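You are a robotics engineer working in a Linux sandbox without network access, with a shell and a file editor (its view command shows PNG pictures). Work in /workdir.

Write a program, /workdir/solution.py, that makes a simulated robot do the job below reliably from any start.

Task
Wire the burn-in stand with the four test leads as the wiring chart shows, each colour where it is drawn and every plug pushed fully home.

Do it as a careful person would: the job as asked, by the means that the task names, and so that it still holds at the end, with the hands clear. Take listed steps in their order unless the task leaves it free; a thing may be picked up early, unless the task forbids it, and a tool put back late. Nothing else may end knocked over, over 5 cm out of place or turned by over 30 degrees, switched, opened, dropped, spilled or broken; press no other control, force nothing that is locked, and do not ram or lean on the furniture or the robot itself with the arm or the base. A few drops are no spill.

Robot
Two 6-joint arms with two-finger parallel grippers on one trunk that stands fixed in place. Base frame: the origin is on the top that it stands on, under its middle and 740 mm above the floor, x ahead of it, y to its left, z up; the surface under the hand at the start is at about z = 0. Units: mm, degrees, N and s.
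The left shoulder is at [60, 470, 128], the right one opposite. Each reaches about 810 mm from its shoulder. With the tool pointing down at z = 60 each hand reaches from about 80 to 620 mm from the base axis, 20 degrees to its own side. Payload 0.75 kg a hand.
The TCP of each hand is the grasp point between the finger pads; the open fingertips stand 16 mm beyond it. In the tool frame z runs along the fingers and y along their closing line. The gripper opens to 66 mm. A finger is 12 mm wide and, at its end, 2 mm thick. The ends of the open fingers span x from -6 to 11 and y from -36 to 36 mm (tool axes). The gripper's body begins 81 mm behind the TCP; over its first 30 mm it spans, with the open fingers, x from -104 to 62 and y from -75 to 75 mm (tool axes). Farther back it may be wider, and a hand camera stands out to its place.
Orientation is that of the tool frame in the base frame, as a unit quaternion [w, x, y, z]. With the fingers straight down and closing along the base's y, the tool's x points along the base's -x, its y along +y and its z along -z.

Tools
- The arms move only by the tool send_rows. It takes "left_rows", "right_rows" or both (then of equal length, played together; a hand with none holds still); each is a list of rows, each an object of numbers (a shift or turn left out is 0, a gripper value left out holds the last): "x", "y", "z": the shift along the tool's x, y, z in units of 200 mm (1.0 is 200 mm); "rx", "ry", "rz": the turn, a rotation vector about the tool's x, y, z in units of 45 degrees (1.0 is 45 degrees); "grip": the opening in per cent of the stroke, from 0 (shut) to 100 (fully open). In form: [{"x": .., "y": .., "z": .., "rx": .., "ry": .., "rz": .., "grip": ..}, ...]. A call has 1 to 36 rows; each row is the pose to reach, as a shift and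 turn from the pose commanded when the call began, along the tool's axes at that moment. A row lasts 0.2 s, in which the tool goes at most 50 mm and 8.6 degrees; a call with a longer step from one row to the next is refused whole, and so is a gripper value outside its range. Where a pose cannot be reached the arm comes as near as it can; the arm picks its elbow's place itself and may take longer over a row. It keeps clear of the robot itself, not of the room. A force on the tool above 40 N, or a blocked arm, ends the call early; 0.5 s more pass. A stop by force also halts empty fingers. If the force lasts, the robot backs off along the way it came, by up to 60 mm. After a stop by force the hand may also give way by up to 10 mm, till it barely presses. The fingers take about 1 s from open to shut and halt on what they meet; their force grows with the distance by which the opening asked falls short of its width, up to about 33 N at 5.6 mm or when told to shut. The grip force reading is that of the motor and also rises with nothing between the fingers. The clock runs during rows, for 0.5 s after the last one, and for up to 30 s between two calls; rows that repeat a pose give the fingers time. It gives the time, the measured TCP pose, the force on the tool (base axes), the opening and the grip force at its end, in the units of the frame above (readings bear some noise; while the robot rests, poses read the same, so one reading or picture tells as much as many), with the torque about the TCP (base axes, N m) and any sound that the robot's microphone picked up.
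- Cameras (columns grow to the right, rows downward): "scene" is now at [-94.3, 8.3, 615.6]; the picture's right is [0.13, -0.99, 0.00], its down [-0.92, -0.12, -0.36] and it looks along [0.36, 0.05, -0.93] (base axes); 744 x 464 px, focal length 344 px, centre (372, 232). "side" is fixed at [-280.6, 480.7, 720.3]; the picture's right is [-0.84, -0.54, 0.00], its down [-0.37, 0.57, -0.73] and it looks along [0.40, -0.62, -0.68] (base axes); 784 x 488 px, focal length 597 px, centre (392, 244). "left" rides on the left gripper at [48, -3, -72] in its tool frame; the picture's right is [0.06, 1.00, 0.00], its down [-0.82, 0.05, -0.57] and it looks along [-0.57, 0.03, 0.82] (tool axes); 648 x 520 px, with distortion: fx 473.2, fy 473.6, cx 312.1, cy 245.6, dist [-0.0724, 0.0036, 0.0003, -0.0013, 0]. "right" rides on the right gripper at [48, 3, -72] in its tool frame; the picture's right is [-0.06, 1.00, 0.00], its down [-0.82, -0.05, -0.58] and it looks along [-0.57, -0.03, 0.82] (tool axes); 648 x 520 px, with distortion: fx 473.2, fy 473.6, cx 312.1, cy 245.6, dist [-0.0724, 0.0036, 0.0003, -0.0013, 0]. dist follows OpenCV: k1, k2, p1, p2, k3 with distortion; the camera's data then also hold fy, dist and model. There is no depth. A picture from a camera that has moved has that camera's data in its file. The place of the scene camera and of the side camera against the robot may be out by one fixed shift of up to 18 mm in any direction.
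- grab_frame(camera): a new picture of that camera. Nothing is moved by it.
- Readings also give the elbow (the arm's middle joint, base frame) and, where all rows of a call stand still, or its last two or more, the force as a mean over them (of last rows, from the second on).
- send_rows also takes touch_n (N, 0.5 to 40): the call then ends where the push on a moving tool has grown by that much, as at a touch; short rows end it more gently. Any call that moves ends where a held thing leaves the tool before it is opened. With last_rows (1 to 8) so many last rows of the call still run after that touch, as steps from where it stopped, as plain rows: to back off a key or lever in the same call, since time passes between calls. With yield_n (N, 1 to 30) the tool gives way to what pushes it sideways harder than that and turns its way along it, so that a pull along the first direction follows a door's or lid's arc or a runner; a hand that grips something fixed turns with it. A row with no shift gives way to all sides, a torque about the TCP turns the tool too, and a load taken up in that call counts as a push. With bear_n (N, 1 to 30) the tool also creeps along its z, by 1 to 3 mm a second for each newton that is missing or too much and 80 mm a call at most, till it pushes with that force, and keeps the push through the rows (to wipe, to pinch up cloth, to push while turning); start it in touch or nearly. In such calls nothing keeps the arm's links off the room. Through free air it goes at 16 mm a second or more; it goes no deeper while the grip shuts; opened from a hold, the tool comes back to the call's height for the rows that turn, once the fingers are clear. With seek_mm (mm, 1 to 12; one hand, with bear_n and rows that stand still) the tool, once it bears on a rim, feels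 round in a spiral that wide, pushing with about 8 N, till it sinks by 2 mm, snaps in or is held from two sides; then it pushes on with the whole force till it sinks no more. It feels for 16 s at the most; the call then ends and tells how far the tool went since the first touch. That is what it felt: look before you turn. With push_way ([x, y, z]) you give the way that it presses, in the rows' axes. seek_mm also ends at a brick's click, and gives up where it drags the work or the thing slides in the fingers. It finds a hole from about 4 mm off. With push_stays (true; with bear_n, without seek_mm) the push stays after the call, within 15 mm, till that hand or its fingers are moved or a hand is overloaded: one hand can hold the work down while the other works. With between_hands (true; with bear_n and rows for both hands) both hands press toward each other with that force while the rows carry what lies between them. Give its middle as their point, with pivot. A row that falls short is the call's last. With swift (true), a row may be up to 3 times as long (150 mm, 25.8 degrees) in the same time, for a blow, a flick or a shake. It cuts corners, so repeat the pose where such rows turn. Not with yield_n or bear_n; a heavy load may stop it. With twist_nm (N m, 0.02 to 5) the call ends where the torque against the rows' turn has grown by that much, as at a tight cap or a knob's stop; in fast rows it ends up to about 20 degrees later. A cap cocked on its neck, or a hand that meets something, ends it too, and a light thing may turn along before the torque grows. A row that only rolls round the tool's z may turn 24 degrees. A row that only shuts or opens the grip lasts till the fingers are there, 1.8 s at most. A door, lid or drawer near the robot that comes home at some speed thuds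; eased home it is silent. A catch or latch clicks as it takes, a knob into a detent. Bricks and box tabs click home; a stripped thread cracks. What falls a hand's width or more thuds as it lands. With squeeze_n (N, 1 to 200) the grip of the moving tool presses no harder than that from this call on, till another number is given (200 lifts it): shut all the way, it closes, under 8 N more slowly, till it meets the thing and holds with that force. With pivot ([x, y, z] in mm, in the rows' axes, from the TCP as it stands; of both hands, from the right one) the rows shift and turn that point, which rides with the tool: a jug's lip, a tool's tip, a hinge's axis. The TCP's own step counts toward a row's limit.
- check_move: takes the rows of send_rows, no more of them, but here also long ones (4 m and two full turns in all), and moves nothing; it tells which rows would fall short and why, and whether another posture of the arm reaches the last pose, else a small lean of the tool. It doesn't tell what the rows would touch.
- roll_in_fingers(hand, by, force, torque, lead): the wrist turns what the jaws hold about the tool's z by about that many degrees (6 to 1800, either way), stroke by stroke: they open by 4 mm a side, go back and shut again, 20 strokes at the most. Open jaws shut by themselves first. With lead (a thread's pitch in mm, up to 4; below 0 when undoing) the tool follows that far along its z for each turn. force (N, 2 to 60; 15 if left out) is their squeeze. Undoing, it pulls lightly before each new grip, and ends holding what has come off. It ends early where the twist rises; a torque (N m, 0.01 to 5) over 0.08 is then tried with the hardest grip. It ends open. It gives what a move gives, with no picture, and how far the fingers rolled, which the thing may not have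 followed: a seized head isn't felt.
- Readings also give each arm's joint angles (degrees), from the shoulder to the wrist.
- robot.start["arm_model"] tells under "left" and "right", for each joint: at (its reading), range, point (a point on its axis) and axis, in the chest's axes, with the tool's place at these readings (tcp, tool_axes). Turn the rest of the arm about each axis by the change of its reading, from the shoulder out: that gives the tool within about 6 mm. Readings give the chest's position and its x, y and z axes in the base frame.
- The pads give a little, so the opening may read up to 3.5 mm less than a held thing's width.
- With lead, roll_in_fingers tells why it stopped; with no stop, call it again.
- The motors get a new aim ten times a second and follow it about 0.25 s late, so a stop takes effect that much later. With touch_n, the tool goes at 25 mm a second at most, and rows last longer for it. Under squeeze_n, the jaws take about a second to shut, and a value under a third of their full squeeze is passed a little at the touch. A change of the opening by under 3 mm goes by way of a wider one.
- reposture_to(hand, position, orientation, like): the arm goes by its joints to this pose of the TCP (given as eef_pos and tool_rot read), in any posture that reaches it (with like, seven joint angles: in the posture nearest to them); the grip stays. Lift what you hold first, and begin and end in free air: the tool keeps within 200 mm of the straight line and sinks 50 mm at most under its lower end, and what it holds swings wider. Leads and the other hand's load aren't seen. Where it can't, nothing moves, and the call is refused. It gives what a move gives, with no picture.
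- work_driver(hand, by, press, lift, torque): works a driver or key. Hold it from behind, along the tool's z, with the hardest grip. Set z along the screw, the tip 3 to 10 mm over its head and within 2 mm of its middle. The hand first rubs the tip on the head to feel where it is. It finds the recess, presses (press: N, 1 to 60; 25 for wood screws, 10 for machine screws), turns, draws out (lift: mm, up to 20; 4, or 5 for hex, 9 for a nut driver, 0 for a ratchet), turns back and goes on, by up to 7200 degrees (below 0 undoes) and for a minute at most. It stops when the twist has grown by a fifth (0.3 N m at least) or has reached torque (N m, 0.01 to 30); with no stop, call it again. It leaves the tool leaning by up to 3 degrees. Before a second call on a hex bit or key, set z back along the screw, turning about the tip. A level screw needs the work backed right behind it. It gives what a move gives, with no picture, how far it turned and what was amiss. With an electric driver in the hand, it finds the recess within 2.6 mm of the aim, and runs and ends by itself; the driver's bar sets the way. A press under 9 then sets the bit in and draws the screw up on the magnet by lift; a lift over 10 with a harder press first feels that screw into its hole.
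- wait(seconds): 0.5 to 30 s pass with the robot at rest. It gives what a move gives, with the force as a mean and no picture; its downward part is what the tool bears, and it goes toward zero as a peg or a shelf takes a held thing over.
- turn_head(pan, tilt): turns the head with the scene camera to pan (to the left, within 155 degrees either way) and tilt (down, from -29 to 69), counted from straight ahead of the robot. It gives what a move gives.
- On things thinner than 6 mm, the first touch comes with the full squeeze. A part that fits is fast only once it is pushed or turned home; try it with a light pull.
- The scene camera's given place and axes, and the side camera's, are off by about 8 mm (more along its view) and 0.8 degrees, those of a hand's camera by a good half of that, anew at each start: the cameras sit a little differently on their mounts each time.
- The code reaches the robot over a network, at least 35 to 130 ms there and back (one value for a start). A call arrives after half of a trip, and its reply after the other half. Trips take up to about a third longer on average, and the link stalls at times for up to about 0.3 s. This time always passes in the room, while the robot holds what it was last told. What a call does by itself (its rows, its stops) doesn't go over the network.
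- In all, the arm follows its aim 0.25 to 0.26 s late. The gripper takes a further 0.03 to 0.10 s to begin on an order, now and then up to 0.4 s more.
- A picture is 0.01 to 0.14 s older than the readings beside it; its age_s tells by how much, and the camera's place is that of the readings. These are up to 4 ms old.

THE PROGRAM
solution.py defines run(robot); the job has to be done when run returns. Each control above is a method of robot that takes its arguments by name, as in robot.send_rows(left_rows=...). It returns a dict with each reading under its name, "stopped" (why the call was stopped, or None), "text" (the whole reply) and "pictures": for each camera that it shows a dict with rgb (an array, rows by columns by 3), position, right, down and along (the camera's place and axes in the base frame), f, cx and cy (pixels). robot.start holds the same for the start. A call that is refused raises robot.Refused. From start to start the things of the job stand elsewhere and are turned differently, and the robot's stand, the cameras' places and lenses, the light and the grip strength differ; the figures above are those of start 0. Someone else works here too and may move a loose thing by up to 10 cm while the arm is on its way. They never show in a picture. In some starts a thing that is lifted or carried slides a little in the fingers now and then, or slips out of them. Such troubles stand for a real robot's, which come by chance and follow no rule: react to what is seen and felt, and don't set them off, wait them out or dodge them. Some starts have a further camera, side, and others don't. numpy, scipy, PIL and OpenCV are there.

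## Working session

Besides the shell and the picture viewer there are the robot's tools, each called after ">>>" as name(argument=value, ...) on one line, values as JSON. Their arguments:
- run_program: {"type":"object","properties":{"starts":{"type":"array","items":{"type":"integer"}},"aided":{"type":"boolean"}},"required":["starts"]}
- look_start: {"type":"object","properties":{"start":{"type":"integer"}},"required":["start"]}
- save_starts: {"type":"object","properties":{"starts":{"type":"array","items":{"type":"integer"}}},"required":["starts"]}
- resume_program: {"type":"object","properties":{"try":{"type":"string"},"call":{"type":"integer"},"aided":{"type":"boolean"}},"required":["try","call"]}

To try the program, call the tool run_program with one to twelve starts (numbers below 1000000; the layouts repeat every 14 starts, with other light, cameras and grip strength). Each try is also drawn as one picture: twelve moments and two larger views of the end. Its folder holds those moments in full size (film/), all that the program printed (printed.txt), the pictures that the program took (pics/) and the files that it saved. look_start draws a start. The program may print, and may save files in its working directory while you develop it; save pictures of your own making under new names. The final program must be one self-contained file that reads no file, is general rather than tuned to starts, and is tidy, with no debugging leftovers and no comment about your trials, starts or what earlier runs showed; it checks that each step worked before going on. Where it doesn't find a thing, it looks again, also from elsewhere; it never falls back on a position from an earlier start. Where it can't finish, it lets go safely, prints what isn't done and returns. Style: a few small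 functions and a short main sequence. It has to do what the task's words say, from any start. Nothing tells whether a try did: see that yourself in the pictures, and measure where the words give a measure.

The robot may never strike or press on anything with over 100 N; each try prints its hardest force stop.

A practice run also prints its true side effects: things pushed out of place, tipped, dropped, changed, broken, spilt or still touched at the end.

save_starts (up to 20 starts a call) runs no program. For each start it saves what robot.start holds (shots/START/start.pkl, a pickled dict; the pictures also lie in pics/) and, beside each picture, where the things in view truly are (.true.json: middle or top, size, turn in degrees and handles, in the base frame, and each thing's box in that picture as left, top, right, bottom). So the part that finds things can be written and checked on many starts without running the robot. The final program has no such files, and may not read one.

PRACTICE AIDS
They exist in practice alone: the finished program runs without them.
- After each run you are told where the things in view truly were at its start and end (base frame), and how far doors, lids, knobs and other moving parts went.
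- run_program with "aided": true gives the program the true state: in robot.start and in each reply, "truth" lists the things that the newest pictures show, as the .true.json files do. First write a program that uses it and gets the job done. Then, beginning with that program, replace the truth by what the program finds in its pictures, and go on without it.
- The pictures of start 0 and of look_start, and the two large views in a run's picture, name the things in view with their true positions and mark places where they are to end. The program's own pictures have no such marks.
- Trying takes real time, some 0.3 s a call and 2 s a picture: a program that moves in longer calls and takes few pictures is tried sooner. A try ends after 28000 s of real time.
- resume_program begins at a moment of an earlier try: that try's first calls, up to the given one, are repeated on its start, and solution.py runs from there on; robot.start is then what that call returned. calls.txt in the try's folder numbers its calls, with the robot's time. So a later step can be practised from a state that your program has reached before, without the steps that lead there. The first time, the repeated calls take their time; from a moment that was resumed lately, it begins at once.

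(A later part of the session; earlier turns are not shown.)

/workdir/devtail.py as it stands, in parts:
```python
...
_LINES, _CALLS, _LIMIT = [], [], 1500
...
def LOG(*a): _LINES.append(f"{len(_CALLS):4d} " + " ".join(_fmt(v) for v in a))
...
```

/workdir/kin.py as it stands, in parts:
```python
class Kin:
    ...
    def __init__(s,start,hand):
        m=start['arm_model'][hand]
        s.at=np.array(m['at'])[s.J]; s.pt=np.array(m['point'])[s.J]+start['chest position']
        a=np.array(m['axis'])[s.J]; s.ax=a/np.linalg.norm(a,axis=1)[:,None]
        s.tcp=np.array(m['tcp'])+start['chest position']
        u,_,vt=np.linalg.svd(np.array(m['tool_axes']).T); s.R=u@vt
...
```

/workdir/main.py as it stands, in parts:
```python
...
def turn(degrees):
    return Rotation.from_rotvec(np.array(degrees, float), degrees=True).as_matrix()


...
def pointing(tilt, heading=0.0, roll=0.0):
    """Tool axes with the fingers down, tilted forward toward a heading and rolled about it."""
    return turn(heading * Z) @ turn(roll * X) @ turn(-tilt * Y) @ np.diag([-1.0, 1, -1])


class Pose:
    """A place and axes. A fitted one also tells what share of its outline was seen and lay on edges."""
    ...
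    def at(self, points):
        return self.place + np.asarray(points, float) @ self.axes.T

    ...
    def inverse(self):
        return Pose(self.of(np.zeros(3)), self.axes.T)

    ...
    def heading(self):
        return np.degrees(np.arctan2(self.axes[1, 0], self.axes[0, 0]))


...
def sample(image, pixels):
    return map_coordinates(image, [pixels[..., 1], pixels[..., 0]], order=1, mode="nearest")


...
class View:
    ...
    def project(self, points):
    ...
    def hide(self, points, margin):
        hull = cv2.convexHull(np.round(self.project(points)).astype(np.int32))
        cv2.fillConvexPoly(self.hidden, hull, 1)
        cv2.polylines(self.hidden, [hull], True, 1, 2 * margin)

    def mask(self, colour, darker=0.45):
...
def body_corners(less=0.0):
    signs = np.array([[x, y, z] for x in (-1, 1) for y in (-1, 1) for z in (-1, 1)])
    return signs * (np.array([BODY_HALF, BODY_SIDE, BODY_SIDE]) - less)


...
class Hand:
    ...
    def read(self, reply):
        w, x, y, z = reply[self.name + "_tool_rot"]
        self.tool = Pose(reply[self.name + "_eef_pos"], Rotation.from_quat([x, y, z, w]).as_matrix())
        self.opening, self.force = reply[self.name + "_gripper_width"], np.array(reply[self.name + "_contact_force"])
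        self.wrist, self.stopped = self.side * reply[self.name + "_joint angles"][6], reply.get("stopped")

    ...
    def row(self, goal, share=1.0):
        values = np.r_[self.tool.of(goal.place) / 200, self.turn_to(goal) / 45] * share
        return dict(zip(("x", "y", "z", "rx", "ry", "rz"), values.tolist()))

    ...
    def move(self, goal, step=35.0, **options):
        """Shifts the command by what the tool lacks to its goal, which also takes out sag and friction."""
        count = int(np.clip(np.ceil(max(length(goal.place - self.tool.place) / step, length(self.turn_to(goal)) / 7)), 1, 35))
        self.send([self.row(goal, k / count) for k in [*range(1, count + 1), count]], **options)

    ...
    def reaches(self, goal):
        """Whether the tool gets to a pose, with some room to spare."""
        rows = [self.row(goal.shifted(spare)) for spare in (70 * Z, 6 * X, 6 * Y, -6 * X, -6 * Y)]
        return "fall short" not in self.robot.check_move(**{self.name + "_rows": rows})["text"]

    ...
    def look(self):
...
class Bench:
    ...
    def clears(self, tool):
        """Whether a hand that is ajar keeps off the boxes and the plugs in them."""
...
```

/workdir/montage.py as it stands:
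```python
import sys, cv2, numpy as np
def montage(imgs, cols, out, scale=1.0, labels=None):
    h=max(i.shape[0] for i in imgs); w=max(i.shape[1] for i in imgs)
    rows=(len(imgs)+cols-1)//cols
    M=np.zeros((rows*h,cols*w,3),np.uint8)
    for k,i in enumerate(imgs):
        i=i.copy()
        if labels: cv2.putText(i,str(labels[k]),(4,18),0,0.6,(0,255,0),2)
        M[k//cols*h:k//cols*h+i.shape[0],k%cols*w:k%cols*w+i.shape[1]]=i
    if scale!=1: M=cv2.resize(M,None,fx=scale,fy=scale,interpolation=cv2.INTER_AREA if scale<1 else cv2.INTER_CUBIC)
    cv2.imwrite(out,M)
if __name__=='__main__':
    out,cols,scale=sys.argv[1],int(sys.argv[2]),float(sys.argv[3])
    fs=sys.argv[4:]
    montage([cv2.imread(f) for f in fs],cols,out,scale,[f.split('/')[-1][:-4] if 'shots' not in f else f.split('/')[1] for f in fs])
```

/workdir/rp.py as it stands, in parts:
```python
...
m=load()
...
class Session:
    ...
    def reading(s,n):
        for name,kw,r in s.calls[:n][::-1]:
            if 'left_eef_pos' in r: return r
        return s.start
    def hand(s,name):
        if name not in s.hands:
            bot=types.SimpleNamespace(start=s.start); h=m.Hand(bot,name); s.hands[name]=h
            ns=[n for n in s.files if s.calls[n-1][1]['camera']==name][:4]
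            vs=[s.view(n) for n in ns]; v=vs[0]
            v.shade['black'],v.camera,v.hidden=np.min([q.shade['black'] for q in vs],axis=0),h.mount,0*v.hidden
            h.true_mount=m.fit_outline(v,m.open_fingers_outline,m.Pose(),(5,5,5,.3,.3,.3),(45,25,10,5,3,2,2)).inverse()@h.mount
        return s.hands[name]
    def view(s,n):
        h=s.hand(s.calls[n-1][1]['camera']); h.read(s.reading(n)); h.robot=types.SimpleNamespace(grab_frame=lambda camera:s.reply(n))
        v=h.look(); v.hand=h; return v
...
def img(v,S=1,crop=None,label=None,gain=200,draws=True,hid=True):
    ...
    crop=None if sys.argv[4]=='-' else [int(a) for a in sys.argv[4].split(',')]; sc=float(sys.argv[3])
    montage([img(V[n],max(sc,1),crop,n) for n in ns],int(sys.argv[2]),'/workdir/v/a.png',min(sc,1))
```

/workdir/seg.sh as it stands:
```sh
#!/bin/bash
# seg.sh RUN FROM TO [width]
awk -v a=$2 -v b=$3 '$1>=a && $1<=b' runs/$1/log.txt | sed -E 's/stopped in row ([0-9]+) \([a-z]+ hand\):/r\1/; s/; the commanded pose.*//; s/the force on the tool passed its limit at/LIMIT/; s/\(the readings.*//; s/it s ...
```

View /workdir/runs/030_start159/film.png

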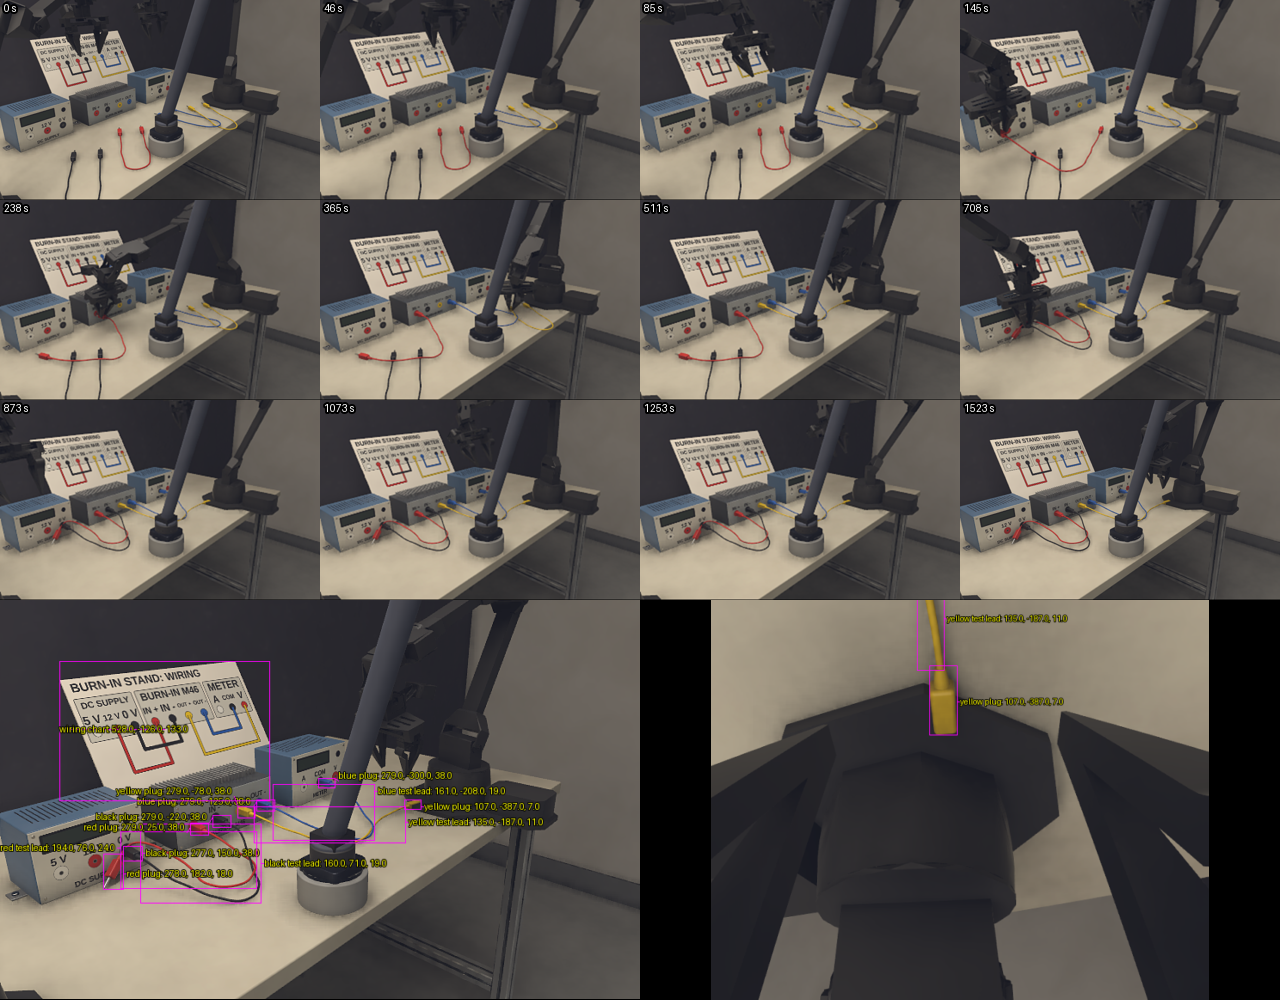

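```bash
cd /workdir && ./seg.sh 030_start159 605 745 150 | grep -v "  push"; python3 - <<'E'
from rp import *
S=Session('030_start159')
print([n for n in S.files if 605<n<745])
ns=[n for n in S.files if 690<n<745][:12]
montage([img(S.view(n),1,None,n,hid=False) for n in ns],4,'/workdir/v/a.png',0.55)
for n in range(395,420):
    if S.calls[n-1][0]=='check_move': print(n,S.calls[n-1][2]['text'][:600].replace('\n',' | ')); break
E
```

```text
 607 === job left black [298.8 -24.4 41.0] [119.7 152.2 -37.6] 
 611 disc [294.6 -25.1 40.2] [0.0 -2.0 0.0] 1.00 1.00
 615 clutter [119.5 151.9 -37.6] (0.00 0.00 0.00 0.00 0.37 0.02 0.00 0.00) 0
 616 grip (-2 21 0 0)
 619 plug far [113.7 139.9 7.6] -38.39
 621 grip (-2 21 0 0)
 624 plug near ([112.5 140.1 6.5] -38.48)
 626 down [-0.5 -4.3 0.5]
 628 shut 11.90
 629 held [0.9 0.1 12.8] [0.1 18.3 -0.4] 0.91 0.29
 629 off [-2.2 0.1 -1.6]
 632 held [1.7 0.0 11.0] [0.2 21.3 -0.2] 0.92 0.73
 636 held [1.8 -0.0 11.5] [0.2 18.4 -0.2] 0.92 0.88
 636 track tip [-30.9 -2.5 3.7] turn [-0.6 0.3 0.2] [292.9 -26.2 41.0] 1.00 1.00
 638 held [1.7 0.0 11.5] [0.3 18.2 -0.1] 0.99 0.89
 638 track tip [-18.7 2.4 -2.7] turn [0.6 -0.1 0.3] [292.3 -26.1 40.3] 1.00 0.77
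 640 held [1.7 0.0 11.7] [0.3 18.1 0.0] 0.92 0.82
 640 track tip [-4.5 -2.0 0.4] turn [-0.2 -0.1 -0.3] [292.6 -26.0 40.0] 1.00 0.55
 642 held [1.7 0.0 11.7] [0.3 18.1 0.0] 0.99 0.88
 642 track tip [-6.7 2.5 -3.8] turn [0.7 0.2 -0.1] [292.3 -26.0 40.1] 1.00 0.59
 644 held [1.6 0.0 11.9] [0.3 17.7 0.0] 0.82 0.68
 644 track tip [-1.3 -3.6 5.1] turn [-0.5 -3.7 0.2] [292.0 -26.0 40.4] 1.00 0.39
 646 held [1.6 0.0 11.8] [0.3 17.9 0.0] 1.00 0.99
 646 track tip [-4.3 2.8 -3.4] turn [0.5 0.2 0.3] [292.5 -25.9 39.6] 1.00 0.59
 648 held [1.7 0.0 11.7] [0.2 18.1 0.1] 1.00 0.99
 648 track tip [-4.0 -1.5 0.5] turn [-0.2 -0.2 -0.2] [292.8 -25.8 39.6] 1.00 0.58
 649   . {bear_n: 10, seek_mm: 5} [257.6 -28.8 41.3] F [-6.5 -9.1 -1.2] 11.90 () 
 650 held [1.6 0.0 11.9] [0.2 17.9 0.2] 1.00 1.00
 650 track tip [0.6 -5.3 -9.2] turn [0.1 1.1 -4.0] [292.2 -25.6 39.4] 1.00 0.56
 653 held [1.8 0.0 11.5] [0.3 18.4 0.1] 0.99 1.00
 653 track tip [-35.0 2.8 -0.1] turn [0.1 -0.3 0.2] [292.9 -26.1 40.3] 1.00 0.84
 655 held [1.7 0.0 11.6] [0.3 18.1 0.1] 1.00 1.00
 655 track tip [-18.1 -0.2 8.4] turn [-0.7 0.0 -0.0] [293.0 -25.5 40.3] 1.00 0.80
 657 held [1.6 0.0 11.9] [0.3 18.1 0.1] 0.92 0.87
 657 track tip [-3.0 1.0 5.8] turn [-0.5 0.1 0.2] [292.8 -25.6 39.8] 1.00 0.42
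 659 held [1.7 0.0 11.7] [0.3 18.1 0.1] 1.00 1.00
 659 track tip [-5.8 -0.3 -0.2] turn [-0.1 -0.2 -0.3] [292.8 -25.8 39.6] 1.00 0.73
 660   . {bear_n: 10, seek_mm: 5} [270.7 -24.9 49.3] F [-0.2 -1.3 2.9] 11.90 () r10 sank
 661 held [1.3 -0.0 12.8] [0.3 14.1 0.1] 0.80 0.58
 661 track tip [14.1 -0.4 -0.4] turn [0.6 -1.8 -1.6] [292.4 -25.4 39.0] 1.00 0.19
 676   . {} [276.5 -24.9 50.5] F [-20.4 19.2 -1.2] 12.10 (heard: snap) 
 677 pushed 20.47 heard: snap eased [-2.9 -2.0 6.5]
 682 seated [-0.1 0.3 -0.0] 0.77 [-0.5 -0.2 0.4] 1.00 0.70
 685 seated [0.3 -0.0 -0.1] 0.97 [0.5 1.4 -1.4] 1.00 0.69
 689 risk 0.03 0.03
 691 === job left black [298.2 148.7 41.4] [161.6 206.7 -36.6] 
 695 disc [295.6 146.8 40.9] [-0.0 -1.9 -0.5] 1.00 1.00
 701 clutter [163.2 197.8 24.2] (0.10 0.21 0.28 0.00 0.00 0.00 0.00 0.05) -12
 703 grip (-2 21 0 0)
 706 plug far [161.1 187.0 8.0] 23.71
 709 grip (-2 21 0 0)
 711 plug near ([159.4 187.3 8.0] 23.39)
 713 down [0.8 -1.7 -0.7]
 715 slid [-2.3 -1.5 -0.3]
 716 slid [1.1 -0.4 -0.5]
 717 shut 11.90
 718 held [0.7 0.1 13.2] [-0.1 16.3 0.5] 0.93 0.38
 718 off [-2.0 0.1 -1.7]
 721 held [1.6 0.0 11.1] [-0.2 19.8 0.7] 0.96 0.76
 725 held [1.7 0.0 11.1] [-0.3 19.9 0.7] 1.00 0.99
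 725 track tip [-31.0 -1.9 4.5] turn [-0.7 0.0 0.1] [293.3 144.9 41.3] 1.00 1.00
 727 held [1.6 0.0 11.1] [-0.2 20.0 0.8] 0.96 0.94
 727 track tip [-19.6 3.1 -3.2] turn [0.6 0.1 -0.2] [293.0 145.1 40.9] 1.00 0.78
 729 held [1.3 -0.0 10.9] [0.0 12.3 0.4] 0.90 0.76
 729 track tip [-4.9 0.3 4.5] turn [0.4 -7.6 -0.6] [293.4 145.3 40.7] 1.00 0.52
 731 held [1.3 -0.1 10.7] [-0.0 12.0 0.0] 0.91 0.85
 731 track tip [-3.7 -1.4 -2.1] turn [-0.1 0.2 -0.0] [293.4 146.7 39.8] 1.00 0.77
 733 held [1.3 -0.0 10.9] [0.0 12.3 0.2] 0.91 0.88
 733 track tip [-3.5 1.3 0.2] turn [0.2 -0.1 -0.1] [293.3 146.6 39.7] 1.00 0.67
 735 held [1.3 -0.1 10.9] [-0.0 11.8 0.0] 0.90 0.87
 735 track tip [-3.6 -1.6 1.9] turn [-0.2 -0.0 0.1] [293.4 146.6 39.6] 0.98 0.69
 737 held [1.3 -0.1 10.8] [-0.1 12.0 0.1] 0.88 0.85
 737 track tip [-4.6 1.2 -1.3] turn [-0.0 -0.0 0.2] [293.5 146.6 39.7] 1.00 0.67
 738   . {bear_n: 10, seek_mm: 5} [265.8 147.4 55.4] F [1.9 -1.6 -2.7] 11.90 () r10 sank
 739 held [1.1 -0.0 12.0] [-0.1 16.0 0.0] 0.83 0.66
 739 track tip [6.6 -0.4 1.5] turn [0.8 6.6 -1.1] [293.7 147.1 39.2] 1.00 0.31
[611, 615, 619, 624, 629, 632, 636, 638, 640, 642, 644, 646, 648, 650, 653, 655, 657, 659, 661, 682, 685, 695, 699, 706, 711, 718, 721, 725, 727, 729, 731, 733, 735, 737, 739]
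400 right hand would fall short: row 4 (row 4: joint 6 at its end (1 is at the shoulder); short by 9.0 mm and 0.0 degrees; another posture of the arm reaches the last pose)
```

View /workdir/v/a.png

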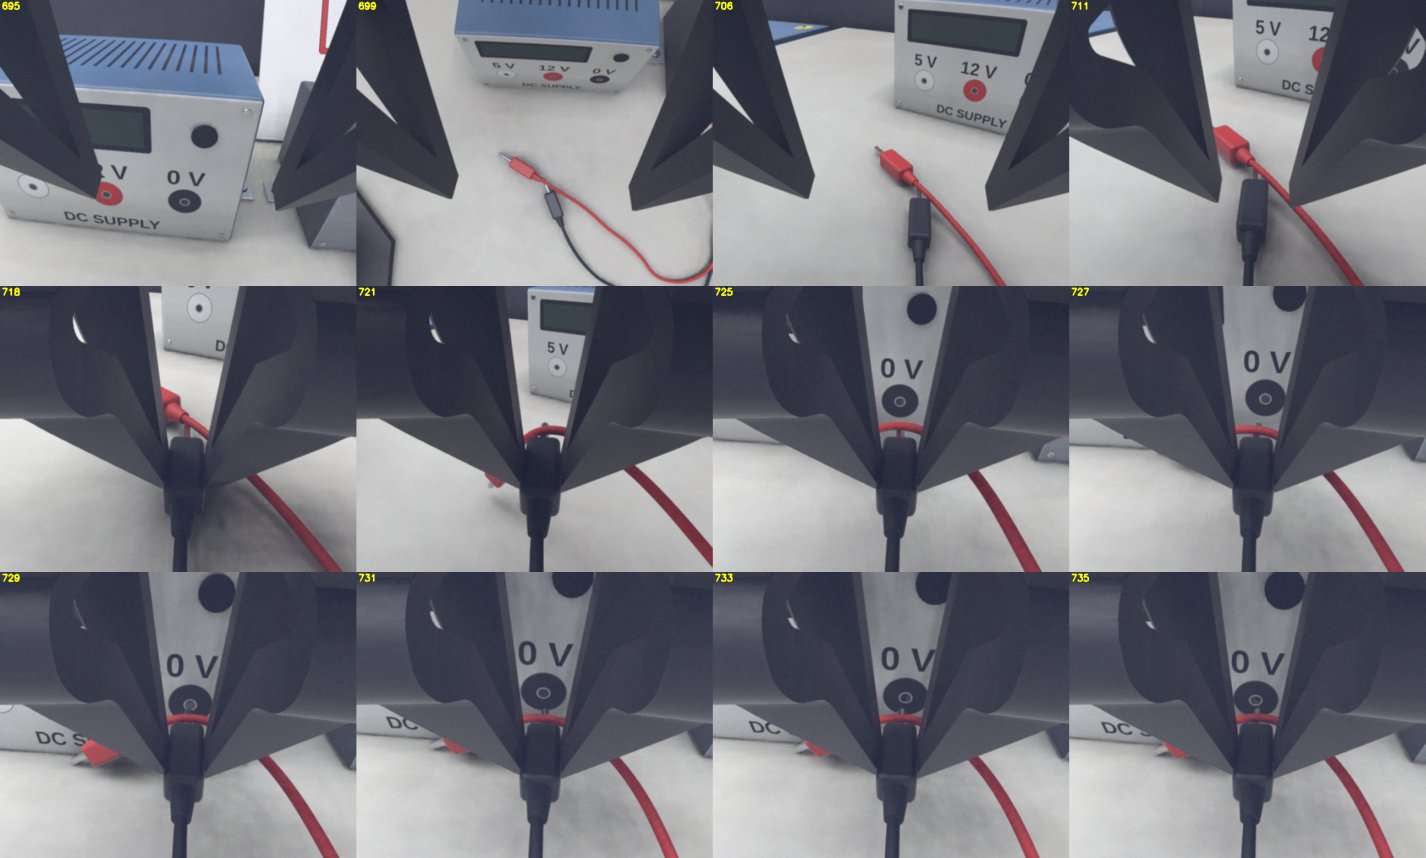

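```bash
cd /workdir && python3 - <<'E'
from rp import *
import re,collections
S=Session('030_start159')
for j in S.start['arm_model']['right']['joints'] if isinstance(S.start['arm_model']['right'],dict) and 'joints' in S.start['arm_model']['right'] else S.start['arm_model']['right'].items(): print(j)
k=0
for n in range(398,500):
    if S.calls[n-1][0]=='check_move':
        t=S.calls[n-1][2]['text']; k+=1
        if k in (1,2,4,7,10,16,22,31,40,50,60,70,80): print(n,t[28:230].replace('\n',' | '))
E
./seg.sh 030_start159 391 606 150; cat t30.py; python3 t30.py
```

```text
('at', [14.47, -2.2, 0.0, 87.78, -0.01, 95.22, 14.37])
('range', [[-175.0, 175.0], [-104.0, 70.0], [0.0, 0.0], [2.0, 178.0], [-175.0, 175.0], [-105.0, 126.0], [-175.0, 175.0]])
('point', [[60.0, -470.0, -48.0], [60.0, -470.0, 0.0], [60.0, -470.0, 0.0], [106.5, -458.0, 302.1], [299.5, -408.2, 317.5], [396.1, -383.2, 325.2], [394.7, -383.6, 220.5]])
('axis', [[0.0, 0.0, 1.0], [-0.2499, 0.9683, 0.0], [0.0, 0.0, 0.0], [-0.2499, 0.9683, 0.0], [0.9654, 0.2492, 0.0771], [-0.2499, 0.9683, -0.0002], [-0.0134, -0.0036, -0.9999]])
('slides', [False, False, False, False, False, False, False])
('tcp', [393.5, -384.0, 125.5])
('tool_axes', [[-0.9999, -0.001, 0.0126], [-0.001, 1.0, -0.0036], [-0.0126, -0.0036, -0.9999]])
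400  row 4 (row 4: joint 6 at its end (1 is at the shoulder); short by 9.0 mm and 0.0 degrees; another posture of the arm reaches the last pose)
401  row 3, 4 (row 3: joint 6 at its end (1 is at the shoulder); short by 6.0 mm and 0.0 degrees; no clear posture reaches the last pose from here; it does with the tool turned by [3.0, 13.0, -7.0] degrees 
407  row 1, 2, 3, 4, 5 (row 1: joint 6 at its end (1 is at the shoulder); short by 55.0 mm and 6.0 degrees; no clear posture reaches the last pose from here)
410  row 1, 2, 3, 4, 5 (row 1: joint 6 at its end (1 is at the shoulder); short by 49.0 mm and 12.0 degrees; no clear posture reaches the last pose from here)
413  row 1, 2, 3, 4, 5 (row 1: the arm would meet the robot's body; short by 14.0 mm and 4.0 degrees; no clear posture reaches the last pose from here)
419  row 1, 2, 3, 4, 5 (row 1: the arm would meet the robot's body; short by 14.0 mm and 5.0 degrees; no clear posture reaches the last pose from here)
425  row 1, 2, 3, 4, 5 (row 1: the arm would meet the robot's body; short by 18.0 mm and 2.0 degrees; no clear posture reaches the last pose from here)
434  row 1, 2, 3, 4, 5 (row 1: the arm would meet the robot's body; short by 12.0 mm and 8.0 degrees; no clear posture reaches the last pose from here)
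443  row 1, 2, 3, 4, 5 (row 1: joint 6 at its end (1 is at the shoulder); short by 49.0 mm and 33.0 degrees; no clear posture reaches the last pose from here)
453  row 1, 2, 3, 4, 5 (row 1: joint 6 at its end (1 is at the shoulder); short by 68.0 mm and 43.0 degrees; no clear posture reaches the last pose from here)
463  row 1, 2, 3, 4, 5 (row 1: the arm would meet the robot's body; short by 13.0 mm and 7.0 degrees; no clear posture reaches the last pose from here)
473  row 1, 2, 3, 4, 5 (row 1: the arm would meet the robot's body; short by 19.0 mm and 12.0 degrees; no clear posture reaches the last pose from here)
483  row 1, 2, 3, 4, 5 (row 1: the arm would meet the robot's body; short by 6.0 mm and 6.0 degrees; no clear posture reaches the last pose from here)
 391 === job right yellow [281.4 -343.6 26.3] [90.2 -324.5 -72.5] 
 395 disc [284.4 -345.3 34.5] [-0.0 1.7 0.5] 1.00 1.00
 399 clutter [102.5 -361.9 -103.1] (0.00 0.00 0.00 0.00 0.00 0.00 0.00 0.00) 0
 402 grip (-7 15 0 0)
 405 plug far [94.0 -380.5 1.5] -103.61
 586 grip None
 586 TROUBLE the hand cannot get at the plug
 601 plugs {red: ([220.3 264.8 8.0]), yel: ([102.3 -361.7 -103.2] [289.9 -46.2 1.2]), bla: ([119.7 152.2 -37.6] [161.5 207.3 -37.0])}
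 604 risk 0.02 0.00
from rp import *
import json,time
ims=[]
for st in range(14):
    T={}
    for f in glob.glob(f'shots/{st}/**/*.true.json',recursive=True):
        for t in json.load(open(f))['things']: T[(t['name'],tuple(t['centre']))]=t
    sup=(0,0)
    B=st not in (0,5,7,10,11,12)
    ys=np.array([200,150,25,-22,-78,-125,-300,-350])+(100 if B else 0)
    leads=['red','black','red','black','yellow','blue','blue','yellow']
    socks=[m.Socket('red',l,m.Pose([292,y,38])) for l,y in zip(leads,ys)]
    b=m.Bench(socks)
    for k,t in T.items():
        if k[0].endswith(' plug'): b.plugs[k[0].split()[0]].append(m.Pose(t['centre'],m.turn((t['yaw']+90)*m.Z)))
    out=[]; m._LINES.clear()
    while job:=m.next_job(b):
        s,p,aside=job; c=m._LINES[-1].split()[-1]; b.plugs[s.lead].remove(p)
        if aside:
            import types; q=b.free_places(types.SimpleNamespace(side=1 if p.place[1]+s.pose.place[1]>0 else -1),s)[0]; b.plugs[s.lead].append(q); s.failures+=.5
            out.append(f"MOVE {s.lead[:3]}({p.place[0]:.0f},{p.place[1]:.0f})>({q.place[0]:.0f},{q.place[1]:.0f})[{c}]"); continue
        out.append(f"{s.lead[:3]}{p.place[1]:.0f}>{s.pose.place[1]:.0f}"+(f"[{c}]" if float(c)>.5 else "")); s.filled_by=1
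    print(st,m._LINES[0].split()[-2],' '.join(out))
0 2.97 MOVE bla(116,147)>(212,90)[3.22] red2>200 red-55>25 blu-141>-125 yel-260>-78 yel-328>-350 blu-208>-300 bla217>150 bla90>-22
1 2.74 red114>125[1.24] bla226>78 bla295>250[0.67] red180>300 blu-59>-25 yel-201>22 yel-266>-250 blu-127>-200
2 2.59 red192>300 bla163>78[1.36] bla229>250 red126>125 blu-56>-25 yel-227>22 blu-126>-200 yel-293>-250
3 1.12 red135>125 blu-3>-25 bla288>78 red204>300 yel-245>22 blu-70>-200 yel-310>-250 bla356>250
4 2.64 blu-67>-25 MOVE red(160,119)>(212,180)[2.80] bla250>78 bla319>250 yel-178>22 blu-134>-200 yel-239>-250 red49>125[0.63] red180>300
5 2.54 MOVE red(173,24)>(212,240)[2.40] bla144>-22 red-31>25 blu-160>-125 bla200>150 yel-286>-78 blu-229>-300 yel-351>-350 red240>200
6 3.10 MOVE bla(202,240)>(212,190)[3.28] bla310>250 red102>300 blu-79>-200[1.65] blu-17>-25 red33>125 yel-214>22 yel-282>-250 bla190>78
7 2.82 red7>200 red-56>25[1.68] yel-292>-350 blu-127>-300 blu-59>-125 yel-227>-78 bla160>-22 bla222>150
8 3.86 yel-215>-250 MOVE yel(168,-157)>(212,-100)[2.86] blu-27>-200 blu38>-25 MOVE red(156,88)>(212,190)[2.21] bla287>78 bla356>250[0.53] red24>125 red190>300 yel-100>22
9 2.18 red118>300[1.25] red50>125 blu-69>-25 yel-216>22 yel-279>-250 blu-126>-200 bla257>78 bla327>250
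10 0.81 red55>25 blu-163>-125 bla188>-22 red124>200 yel-267>-78 blu-233>-300 yel-337>-350 bla252>150
11 2.85 bla161>-22[1.54] bla226>150 red3>200 red-61>25 blu-139>-125 yel-258>-78 blu-195>-300 yel-326>-350
12 3.25 red101>200[0.66] MOVE blu(228,-125)>(212,-220)[6.24] blu-55>-125 red32>25 yel-256>-78 yel-324>-350 bla234>-22 bla303>150 blu-220>-300
13 4.36 MOVE bla(233,299)>(212,190)[6.85] red113>300 red43>125 yel-197>-250 blu-66>-200 blu0>-25 yel-128>22 bla366>250 bla190>78
```

```bash
cd /workdir && ./seg.sh 030_start165 290 365 150 | grep -v -E "  push|held"; ./seg.sh 030_start165 450 600 150 | grep -v -E "  push"
```

```text
 290 === job right red [293.9 16.8 40.1] [173.2 -70.6 23.3] 
 294 disc [295.2 26.0 45.1] [0.0 -1.8 2.1] 1.00 1.00
 298 clutter [184.5 -63.1 -45.8] (0.00 0.00 0.00 0.00 0.00 0.00 0.00 0.02) 0
 299 grip (-2 21 0 0)
 302 plug far [184.2 -59.0 10.7] -45.50
 304 grip (-2 21 0 0)
 306 plug near ([181.9 -59.1 9.9] -45.29)
 310 down [-0.9 3.4 6.3]
 311 down [-1.8 1.1 1.7]
 313 shut 12.00
 314 off [-0.7 -0.1 -5.4]
 317 shut 11.80
 318 off [0.8 -0.1 -2.5]
 325 track tip [-29.9 1.6 3.1] turn [1.2 -0.0 0.0] [293.4 28.4 45.1] 1.00 1.00
 327 track tip [-17.6 -3.7 -5.9] turn [-0.2 0.2 -0.2] [293.1 28.3 44.7] 1.00 0.67
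 329 track tip [-5.2 0.9 1.1] turn [-0.2 0.0 -0.1] [293.4 27.3 44.2] 1.00 0.62
 331 track tip [-5.9 3.2 1.7] turn [-0.2 -0.1 0.4] [293.5 27.5 44.7] 1.00 0.64
 333 track tip [-3.4 -3.7 -5.6] turn [-0.8 0.4 -0.3] [293.0 27.4 43.9] 1.00 0.53
 335 track tip [-2.9 1.2 -0.4] turn [0.1 -0.1 0.1] [293.2 27.4 44.2] 1.00 0.62
 336   . {bear_n: 10, seek_mm: 5} [256.3 31.8 68.4] F [-6.3 9.0 -2.3] 11.80 () 
 337 track tip [2.7 8.2 10.9] turn [0.0 1.5 4.0] [293.2 27.4 44.2] 1.00 0.62
 340 track tip [-34.2 -0.9 3.2] turn [0.4 -0.7 -0.0] [293.3 28.8 45.5] 1.00 0.80
 342 track tip [-17.1 0.3 6.4] turn [0.6 0.1 -0.4] [293.4 28.0 44.8] 1.00 0.67
 344 track tip [-5.9 0.9 1.1] turn [0.1 -0.1 -0.0] [293.4 27.5 44.3] 1.00 0.64
 346 track tip [-3.1 0.0 -1.7] turn [-0.1 0.2 0.3] [293.3 27.4 44.4] 1.00 0.62
 348 track tip [-2.0 -1.2 -1.9] turn [0.0 -0.9 -0.4] [293.1 27.5 44.1] 1.00 0.58
 350 track tip [-3.8 -0.8 -1.3] turn [-0.1 0.1 0.1] [293.3 27.2 44.1] 1.00 0.62
 352 track tip [-4.2 1.1 2.1] turn [0.2 -0.0 -0.1] [293.6 27.5 44.2] 1.00 0.58
 353   . {bear_n: 10, seek_mm: 5} [257.4 33.4 65.2] F [-5.3 8.9 -1.7] 11.80 () 
 354 track tip [2.6 8.3 2.0] turn [-2.2 9.0 2.6] [293.6 27.5 44.2] 1.00 0.58
 359 track tip [-34.8 -3.4 -2.1] turn [0.0 0.3 -0.3] [293.0 29.6 46.2] 1.00 0.72
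 361 track tip [-18.4 -1.8 0.3] turn [-0.3 0.1 0.1] [293.0 29.0 46.0] 1.00 0.61
 363 track tip [-3.5 0.4 0.3] turn [-0.3 -0.1 -0.1] [293.0 28.1 45.6] 1.00 0.50
 364   . {bear_n: 10, seek_mm: 5} [255.0 38.1 58.7] F [-8.7 -7.2 -1.4] 11.80 () 
 365 track tip [3.1 12.9 -0.4] turn [-0.4 1.6 2.3] [292.8 28.0 45.3] 1.00 0.17
 450 === job right yellow [290.0 -86.2 39.5] [108.3 -265.2 -12.5] 
 454 disc [295.7 -76.0 44.9] [0.0 -1.7 2.3] 1.00 1.00
 460 clutter [103.1 -266.9 -10.7] (0.19 0.18 0.26 0.16 0.20 0.24 0.01 0.00) -70
 462 grip (-2 21 0 0)
 465 plug far [107.8 -251.8 7.4] -10.03
 468 grip (-2 21 0 0)
 470 plug near ([103.5 -254.1 9.3] -10.04)
 473 down [-3.6 4.5 2.0]
 475 slid [-0.6 1.5 4.1]
 476 slid [0.6 0.2 3.9]
 477 shut 2.50
 477 TROUBLE the fingers have not closed on this plug alone
 492 plugs {red: ([224.1 11.6 -24.2]), yel: ([87.6 -337.2 -10.6] [154.8 -255.3 -0.7]), blu: ([257.7 -183.5 45.6])}
 495 risk 0.39 0.00
 586 === job right yellow [309.9 -353.1 43.7] [87.6 -337.2 -10.6] 
 590 disc [297.6 -352.2 40.2] [0.0 -0.9 2.5] 1.00 1.00
 594 clutter [85.3 -337.7 -10.2] (0.00 0.00 0.00 0.00 0.00 0.00 0.00 0.00) 0
```

```bash
cd /workdir && cat > t42.py <<'E'
# after-lift views: is a cable on the pin?
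from rp import *
import re
def score(view,plug):
    pts=plug.at([[(x,y,4) for y in (-4.5,-3.5,3.5,4.5)] for x in np.arange(16,35,1.)])
    px=view.project(pts)
    out={}
    for c in m.COLOURS:
        s=m.sample(view.mask(c).astype(np.float32),px)
        out[c]=min(s[:,:2].mean(1).sum(),s[:,2:].mean(1).sum())
    return out
ims=[]
for run in sorted(glob.glob('runs/028*')+glob.glob('runs/030*')):
    run=run[5:]; S=Session(run); L=open(S.dir+'/log.txt').read().splitlines(); col=None; res=[]
    for i,l in enumerate(L):
        w=l.split()
        if '=== job' in l: col=w[4]
        if len(w)>1 and w[1]=='off' and i+1<len(L) and L[i+1].split()[1]=='held':
            q=L[i+1]; n=int(q.split()[0]); a=[float(x) for x in re.findall(r'-?\d+\.\d+',q)]
            v=S.view(n); tool=v.hand.tool
            axes=tool.axes@m.pointing(0).T@m.turn(a[3:6])
            plug=m.Pose(tool.at(a[:3]),axes)
            v.hide(plug.at(m.body_corners()),3); v.hide(plug.at([(x,y,1) for x in (14.9,32.9) for y in (-2,2)]),4)
            sc=score(v,plug); k=max(sc,key=sc.get)
            res.append(f"{n}:{sc[k]:.1f}{k[:3] if sc[k]>.3 else ''}")
            if sc[k]>.5: ims.append(img(v,1,(200,150,450,400),f"{run[-3:]} {n} {k} {sc[k]:.1f}"))
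    print(run,' '.join(res))
if ims: montage(ims[:15],5,'/workdir/v/a.png',1)
E
python3 t42.py; cat > t43.py <<'E'
import glob,re,sys,numpy as np,collections
st=collections.defaultdict(list)
for run in sorted(sum([glob.glob(f'runs/{r}*') for r in sys.argv[1:]],[])):
    L=open(run+'/log.txt').read().splitlines(); tip=None
    for i,l in enumerate(L):
        w=l.split()
        if '=== job' in l: side=1 if w[3]=='left' else -1; y=float(w[6])*side
        if 'track tip' in l: tip=[float(x) for x in re.findall(r'-?\d+\.\d+',l)][:3]
        if 'seek_mm' in l:
            nx=next(q for q in L[i:] if 'track tip' in q or 'TROUBLE' in q); t2=[float(x) for x in re.findall(r'-?\d+\.\d+',nx)][:3] or [0,0,0]
            ok='snap' in l or t2[0]>4.5 and np.hypot(*t2[1:])<4
            st[int(np.digitize(y,[0,50,110,220]))].append(ok)
            if not ok: print(run[5:],w[0],f"y{y:.0f}",tip,'->',t2)
print({k:f"{sum(v)}/{len(v)}" for k,v in sorted(st.items())})
E
python3 t43.py 028 030
```

```text
028_start140 113:0.0 170:0.0 236:0.0 300:0.0 354:0.0 408:0.0 469:0.0 519:0.0 581:0.0
028_start143 116:0.0 171:0.0 227:0.0 295:0.0 361:0.0 438:0.0 524:0.0 620:0.0
028_start152 111:0.0 165:0.0 223:0.0 287:0.0 361:0.0 418:0.0 479:0.0 533:0.0 592:0.0
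028_start153 111:0.0 162:4.3red 214:0.0 298:0.0 353:0.0 406:0.0 469:0.0 559:0.0 708:0.0
030_start155 118:0.0 173:0.0 224:0.0 283:0.0 349:0.0 414:0.0 464:0.0 523:0.0
030_start156 108:0.0 160:0.0 215:0.0 266:0.0 324:0.0 388:0.0 446:0.0 504:0.0 562:0.0
030_start158 102:0.0 152:0.0 206:0.0 265:0.0 334:0.0 394:0.0 457:0.0 511:0.0 562:0.0
030_start159 112:0.0 169:0.0 242:0.0 300:0.0 362:0.0 632:0.0 721:3.3red
030_start160 114:0.0 195:0.0 256:0.0 314:0.0 374:0.0 430:0.0 507:0.0 568:0.0
030_start161 141:0.0 195:0.0 285:0.0 346:0.0 398:0.0 451:0.0 540:0.0 603:0.0
030_start162 113:0.0 162:0.0 211:0.0 266:0.0 329:0.0 379:10.6red 451:0.0 506:0.0 558:0.0 610:0.0
030_start163 114:0.0 187:0.0 245:0.0 299:0.0 358:0.0 420:0.0 486:0.0 541:0.0
030_start164 108:0.0 166:0.0 227:0.0 292:0.0 354:0.0 442:0.0 496:0.0 551:0.0
030_start165 117:0.0 181:0.0 257:0.0 321:0.0 419:0.0 689:0.0 745:0.0 796:0.0 868:0.0
028_start152 296 y-5 [-4.7, -0.2, -0.9] -> [0.9, -13.8, 7.4]
030_start156 577 y70 [-2.2, 0.9, 0.0] -> [15.2, -0.1, -5.2]
030_start158 276 y84 [-4.1, 0.3, -0.5] -> [15.8, -1.0, 5.1]
030_start158 343 y258 [-4.6, -0.4, -0.3] -> [15.4, 0.1, -4.4]
030_start159 180 y-23 [-4.9, 0.6, 0.5] -> [1.5, 5.5, -3.3]
030_start159 649 y-24 [-4.0, -1.5, 0.5] -> [0.6, -5.3, -9.2]
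030_start164 363 y76 [-5.1, 1.1, -0.4] -> [2.9, 12.1, 5.4]
030_start165 336 y-17 [-2.9, 1.2, -0.4] -> [2.7, 8.2, 10.9]
030_start165 353 y-17 [-4.2, 1.1, 2.1] -> [2.6, 8.3, 2.0]
030_start165 364 y-17 [-3.5, 0.4, 0.3] -> [3.1, 12.9, -0.4]
{0: '18/24', 1: '10/10', 2: '15/18', 3: '32/32', 4: '35/36'}
```

View /workdir/v/a.png

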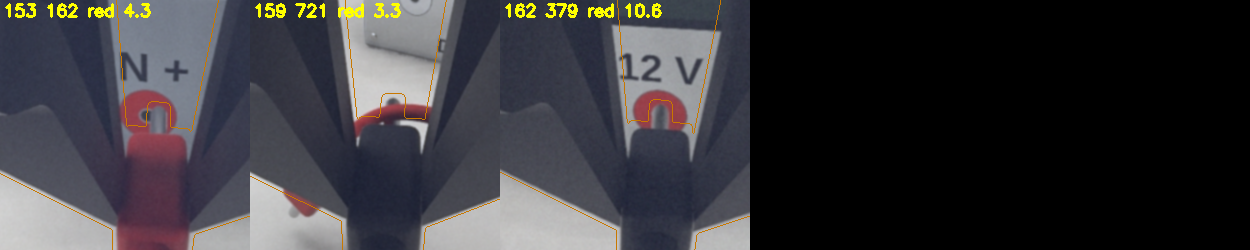

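```bash
cd /workdir && ./seg.sh 030_start156 572 600 150 | grep -v -E "  push"; ./seg.sh 030_start158 272 285 150 | grep -v -E "  push";  python3 - <<'E'
from rp import *
for run,ns in (('030_start165',(336,353,364)),('030_start159',(180,649,660)),('030_start158',(276,))):
    S=Session(run)
    for n in ns:
        r=S.calls[n-1][2]; p=S.reading(n-1); h='left' if 'left_rows' in S.calls[n-1][1] else 'right'
        print(run,n,r['clock']-p['clock'],np.array(r[h+'_eef_pos'])-p[h+'_eef_pos'],[l[:330] for l in r['text'].splitlines() if 'sank' in l or 'touch' in l or 'felt' in l])
E
```

```text
 572 held [-0.6 0.1 12.6] [0.1 23.3 -0.1] 0.86 0.80
 572 track tip [-4.1 1.3 -1.2] turn [0.5 0.1 0.0] [285.8 74.7 39.3] 1.00 0.52
 574 held [-0.7 0.1 12.6] [0.1 23.0 -0.1] 0.97 0.88
 574 track tip [-4.6 -0.6 -2.9] turn [-0.1 0.0 -0.3] [286.0 74.8 39.4] 1.00 0.66
 576 held [-0.7 0.1 12.8] [0.1 23.2 -0.1] 0.76 0.68
 576 track tip [-2.2 0.9 0.0] turn [0.2 -0.1 0.2] [285.7 74.7 39.4] 1.00 0.47
 577   . {bear_n: 10, seek_mm: 5} [263.3 73.3 52.8] F [-0.3 -0.4 -1.3] 12.00 () r10 sank
 578 held [-1.0 0.1 15.3] [0.1 24.9 0.9] 0.62 0.10
 578 track tip [15.2 -0.1 -5.2] turn [-1.0 5.8 0.3] [286.5 73.9 40.3] 1.00 0.27
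 581 held [-0.2 0.1 12.0] [-0.0 21.4 0.1] 0.97 0.32
 581 track tip [-33.9 -2.3 8.2] turn [-0.2 -4.0 -0.3] [284.8 75.9 37.6] 1.00 0.86
 583 held [-0.4 0.1 12.3] [-0.1 20.9 0.1] 0.97 0.97
 583 track tip [-18.7 5.4 2.7] turn [0.3 -0.3 0.3] [285.8 75.0 38.9] 1.00 0.53
 585 held [-0.4 0.1 12.3] [-0.0 21.2 0.1] 0.80 0.79
 585 track tip [-6.9 -0.9 2.9] turn [-0.2 0.1 -0.1] [285.8 74.6 39.2] 1.00 0.42
 587 held [-0.3 0.1 12.4] [0.0 21.7 0.0] 0.85 0.74
 587 track tip [-4.1 -0.3 -0.7] turn [-0.3 0.2 -0.1] [286.1 74.9 39.3] 1.00 0.47
 588   . {bear_n: 10, seek_mm: 5} [262.4 73.7 51.8] F [0.8 -0.7 -1.1] 11.80 () r10 sank
 589 held [-1.0 0.0 13.7] [-0.1 18.4 0.0] 0.73 0.48
 589 track tip [14.2 -0.3 -0.4] turn [-0.3 -1.2 -0.9] [286.5 73.8 39.7] 1.00 0.28
 599   . {} [267.6 75.2 52.1] F [-18.8 3.8 0.1] 12.00 (heard: snap) 
 600 pushed 18.65 heard: snap eased [-3.1 0.9 -1.4]
 273 held [-2.6 0.2 13.5] [-0.4 20.0 -0.2] 0.97 0.95
 273 track tip [-5.3 4.3 -3.4] turn [0.8 -0.0 -0.4] [295.5 80.7 40.1] 1.00 0.56
 275 held [-2.6 0.2 13.5] [-0.5 19.9 -0.3] 0.88 0.88
 275 track tip [-4.1 0.3 -0.5] turn [-0.1 0.1 0.0] [295.8 80.9 39.9] 1.00 0.59
 276   . {bear_n: 10, seek_mm: 5} [272.9 79.9 51.4] F [-0.1 0.4 0.6] 12.00 () r10 sank
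 277 held [-2.1 -0.0 12.8] [-0.0 10.4 -0.2] 0.61 0.20
 277 track tip [15.8 -1.0 5.1] turn [-1.0 -8.0 -0.7] [295.9 80.8 39.4] 1.00 0.20
 279 held [-2.0 0.2 13.2] [-0.2 16.5 -1.5] 1.00 0.09
 279 track tip [-34.8 -3.3 -7.4] turn [-0.1 6.0 -1.5] [295.0 81.3 39.2] 1.00 1.00
 281 held [-2.0 0.2 13.1] [-0.3 16.8 -1.5] 0.86 0.88
 281 track tip [-17.3 2.6 -1.7] turn [0.7 0.3 0.2] [295.6 81.1 39.7] 1.00 0.72
 283 held [-2.0 0.1 13.0] [-0.2 17.0 -1.4] 0.98 1.00
 283 track tip [-6.1 3.7 -0.6] turn [0.2 0.1 0.2] [295.2 81.1 39.8] 1.00 0.53
 285 held [-2.0 0.1 13.1] [-0.4 16.9 -1.3] 0.80 0.78
 285 track tip [-3.5 -2.2 6.3] turn [-0.4 -0.4 -0.2] [295.5 81.1 39.6] 1.00 0.55
030_start165 336 18.600000000000023 [ 5.3  4.4 12.6] ['the right tool went since the first touch: [0.5, -1.7, 6.9]']
030_start165 353 18.799999999999955 [7.7 6.6 6.4] ['the right tool went since the first touch: [1.5, 1.1, 3.8]']
030_start165 364 18.80000000000001 [ 6.3 10.9  0.6] ['the right tool went since the first touch: [0.4, 5.3, 1.8]']
030_start159 180 18.80000000000001 [ 7.2  1.3 -2.3] ['the right tool went since the first touch: [0.6, -4.7, -0.6]']
030_start159 649 11.200000000000045 [ 4.4 -1.5 -8.7] ['the left tool went since the first touch: [0.3, 3.9, -12.7]']
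030_start159 660 8.399999999999977 [19.4  0.8  0. ] ['the left tool went since the first touch: [11.6, 1.7, 0.0]', 'stopped in row 10 (left hand): it sank and bears again, or is held from two sides; the commanded pose is now the measured one']
030_start158 276 13.699999999999989 [21.8 -0.3  0. ] ['the left tool went since the first touch: [6.2, 0.2, -0.2]', 'stopped in row 10 (left hand): it sank and bears again, or is held from two sides; the commanded pose is now the measured one']
```

```bash
cd /workdir && cat > e7.py <<'E'

def experiment(robot, s):
    hand = s.hand
    LOG("at", hand.tool.place, (hand.tool @ hand.held).heading())
    for tip in (20, 35, 50, 65):
        plug = hand.tool @ hand.held
        goal = Pose([hand.tool.place[0], hand.tool.place[1], 55], turn(plug.heading() * Z) @ turn(tip * Y)) @ hand.held.inverse()
        LOG(tip, goal.place, s.bench.clears(goal), robot.check_move(left_rows=[hand.row(goal)])["text"][:200])
        hand.move(goal)
        hand.look()
        LOG("  now", hand.tool.place, [(t["name"], t["centre"]) for t in _CALLS[-1][2]["truth"] if "plug" in t["name"]])
E
python3 mkexp.py 030_start159 721 e7.py
```

```text
ok ['hands', 'hand', 'bench', 'socket', 'plug'] grab_frame
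```

>>> resume_program(try="030_start159", call=721, aided=true)

```text
start 159: the program ran to its end; ended at 689 s after 12 calls; force stops 0; side effects: burn black plug is still touched; picture: runs/031_start159/film.png
truly, at the start (base frame, mm): black test lead middle [35.0, 249.0, 3.0]; black plug middle [156.0, 200.0, 7.0], turned -128.0 degrees; black plug middle [113.0, 144.0, 7.0], turned -128.0 degrees; red test lead middle [52.0, 72.0, 3.0]; red plug middle [173.0, 24.0, 7.0], turned -127.0 degrees; red plug middle [131.0, -31.0, 7.0], turned -127.0 degrees; blue test lead middle [44.0, -216.0, 4.0]; blue plug middle [161.0, -160.0, 7.0], turned -80.0 degrees; blue plug middle [174.0, -229.0, 7.0], turned -81.0 degrees; yellow test lead middle [-9.0, -272.0, 3.0]; yellow plug middle [120.0, -286.0, 7.0], turned -110.0 degrees; yellow plug middle [94.0, -351.0, 7.0], turned -112.0 degrees; wiring chart middle [528.0, -126.0, 133.0], turned -88.0 degrees
truly, at the end (base frame, mm): black test lead middle [115.0, 44.0, 47.0]; black plug middle [124.0, 171.0, 57.0], turned -66.0 degrees; black plug middle [279.0, -22.0, 38.0], turned -90.0 degrees; red test lead middle [128.0, 54.0, 16.0]; red plug middle [148.0, 214.0, 7.0], turned -13.0 degrees; red plug middle [279.0, 25.0, 38.0], turned -90.0 degrees; blue test lead middle [161.0, -208.0, 19.0]; blue plug middle [279.0, -125.0, 38.0], turned -90.0 degrees; blue plug middle [279.0, -300.0, 38.0], turned -90.0 degrees; yellow test lead middle [135.0, -187.0, 11.0]; yellow plug middle [279.0, -78.0, 38.0], turned -90.0 degrees; yellow plug middle [107.0, -387.0, 7.0], turned 166.0 degrees
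```

```bash
cd /workdir; cut -c1-260 runs/031_start159/log.txt; python3 - <<'E'
import glob,cv2
from montage import montage
fs=sorted(glob.glob('/workdir/runs/031_start159/pics/*left.png'))[-4:]
montage([cv2.imread(f)[::-1,::-1].copy() for f in fs],4,'/workdir/v/a.png',0.5)
E
```

```text
   0 at [115.8 169.6 79.9] 24.44
   1 20 [117.4 170.2 66.1] True every row is in reach
   3   now [117.5 167.5 70.0] ((black plug (115.00 169.00 59.00)) (black plug (279.00 -22.00 38.00)) (red plug (141.00 214.00 22.00)) (red plug (279.00 25.00 38.00)) (blue plug (279.00 -125.00 38.00)) (blue plug (279.00 -300.00 38.00)) (yellow plug (279.00 -78
   4 35 [121.6 169.3 65.3] True every row is in reach
   6   now [120.6 168.6 67.0] ((black plug (116.00 167.00 58.00)) (black plug (279.00 -22.00 38.00)) (red plug (148.00 214.00 7.00)) (red plug (279.00 25.00 38.00)) (blue plug (279.00 -125.00 38.00)) (blue plug (279.00 -300.00 38.00)) (yellow plug (279.00 -78.
   7 50 [127.0 171.4 63.8] True every row is in reach
   9   now [128.1 171.0 66.8] ((black plug (123.00 167.00 61.00)) (black plug (279.00 -22.00 38.00)) (red plug (148.00 214.00 7.00)) (red plug (279.00 25.00 38.00)) (blue plug (279.00 -125.00 38.00)) (blue plug (279.00 -300.00 38.00)) (yellow plug (279.00 -78.
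  10 65 [136.4 174.5 61.6] False every row is in reach
  12   now [130.4 176.9 60.0] ((black plug (124.00 171.00 57.00)) (black plug (279.00 -22.00 38.00)) (red plug (148.00 214.00 7.00)) (red plug (279.00 25.00 38.00)) (blue plug (279.00 -125.00 38.00)) (blue plug (279.00 -300.00 38.00)) (yellow plug (279.00 -78.
```

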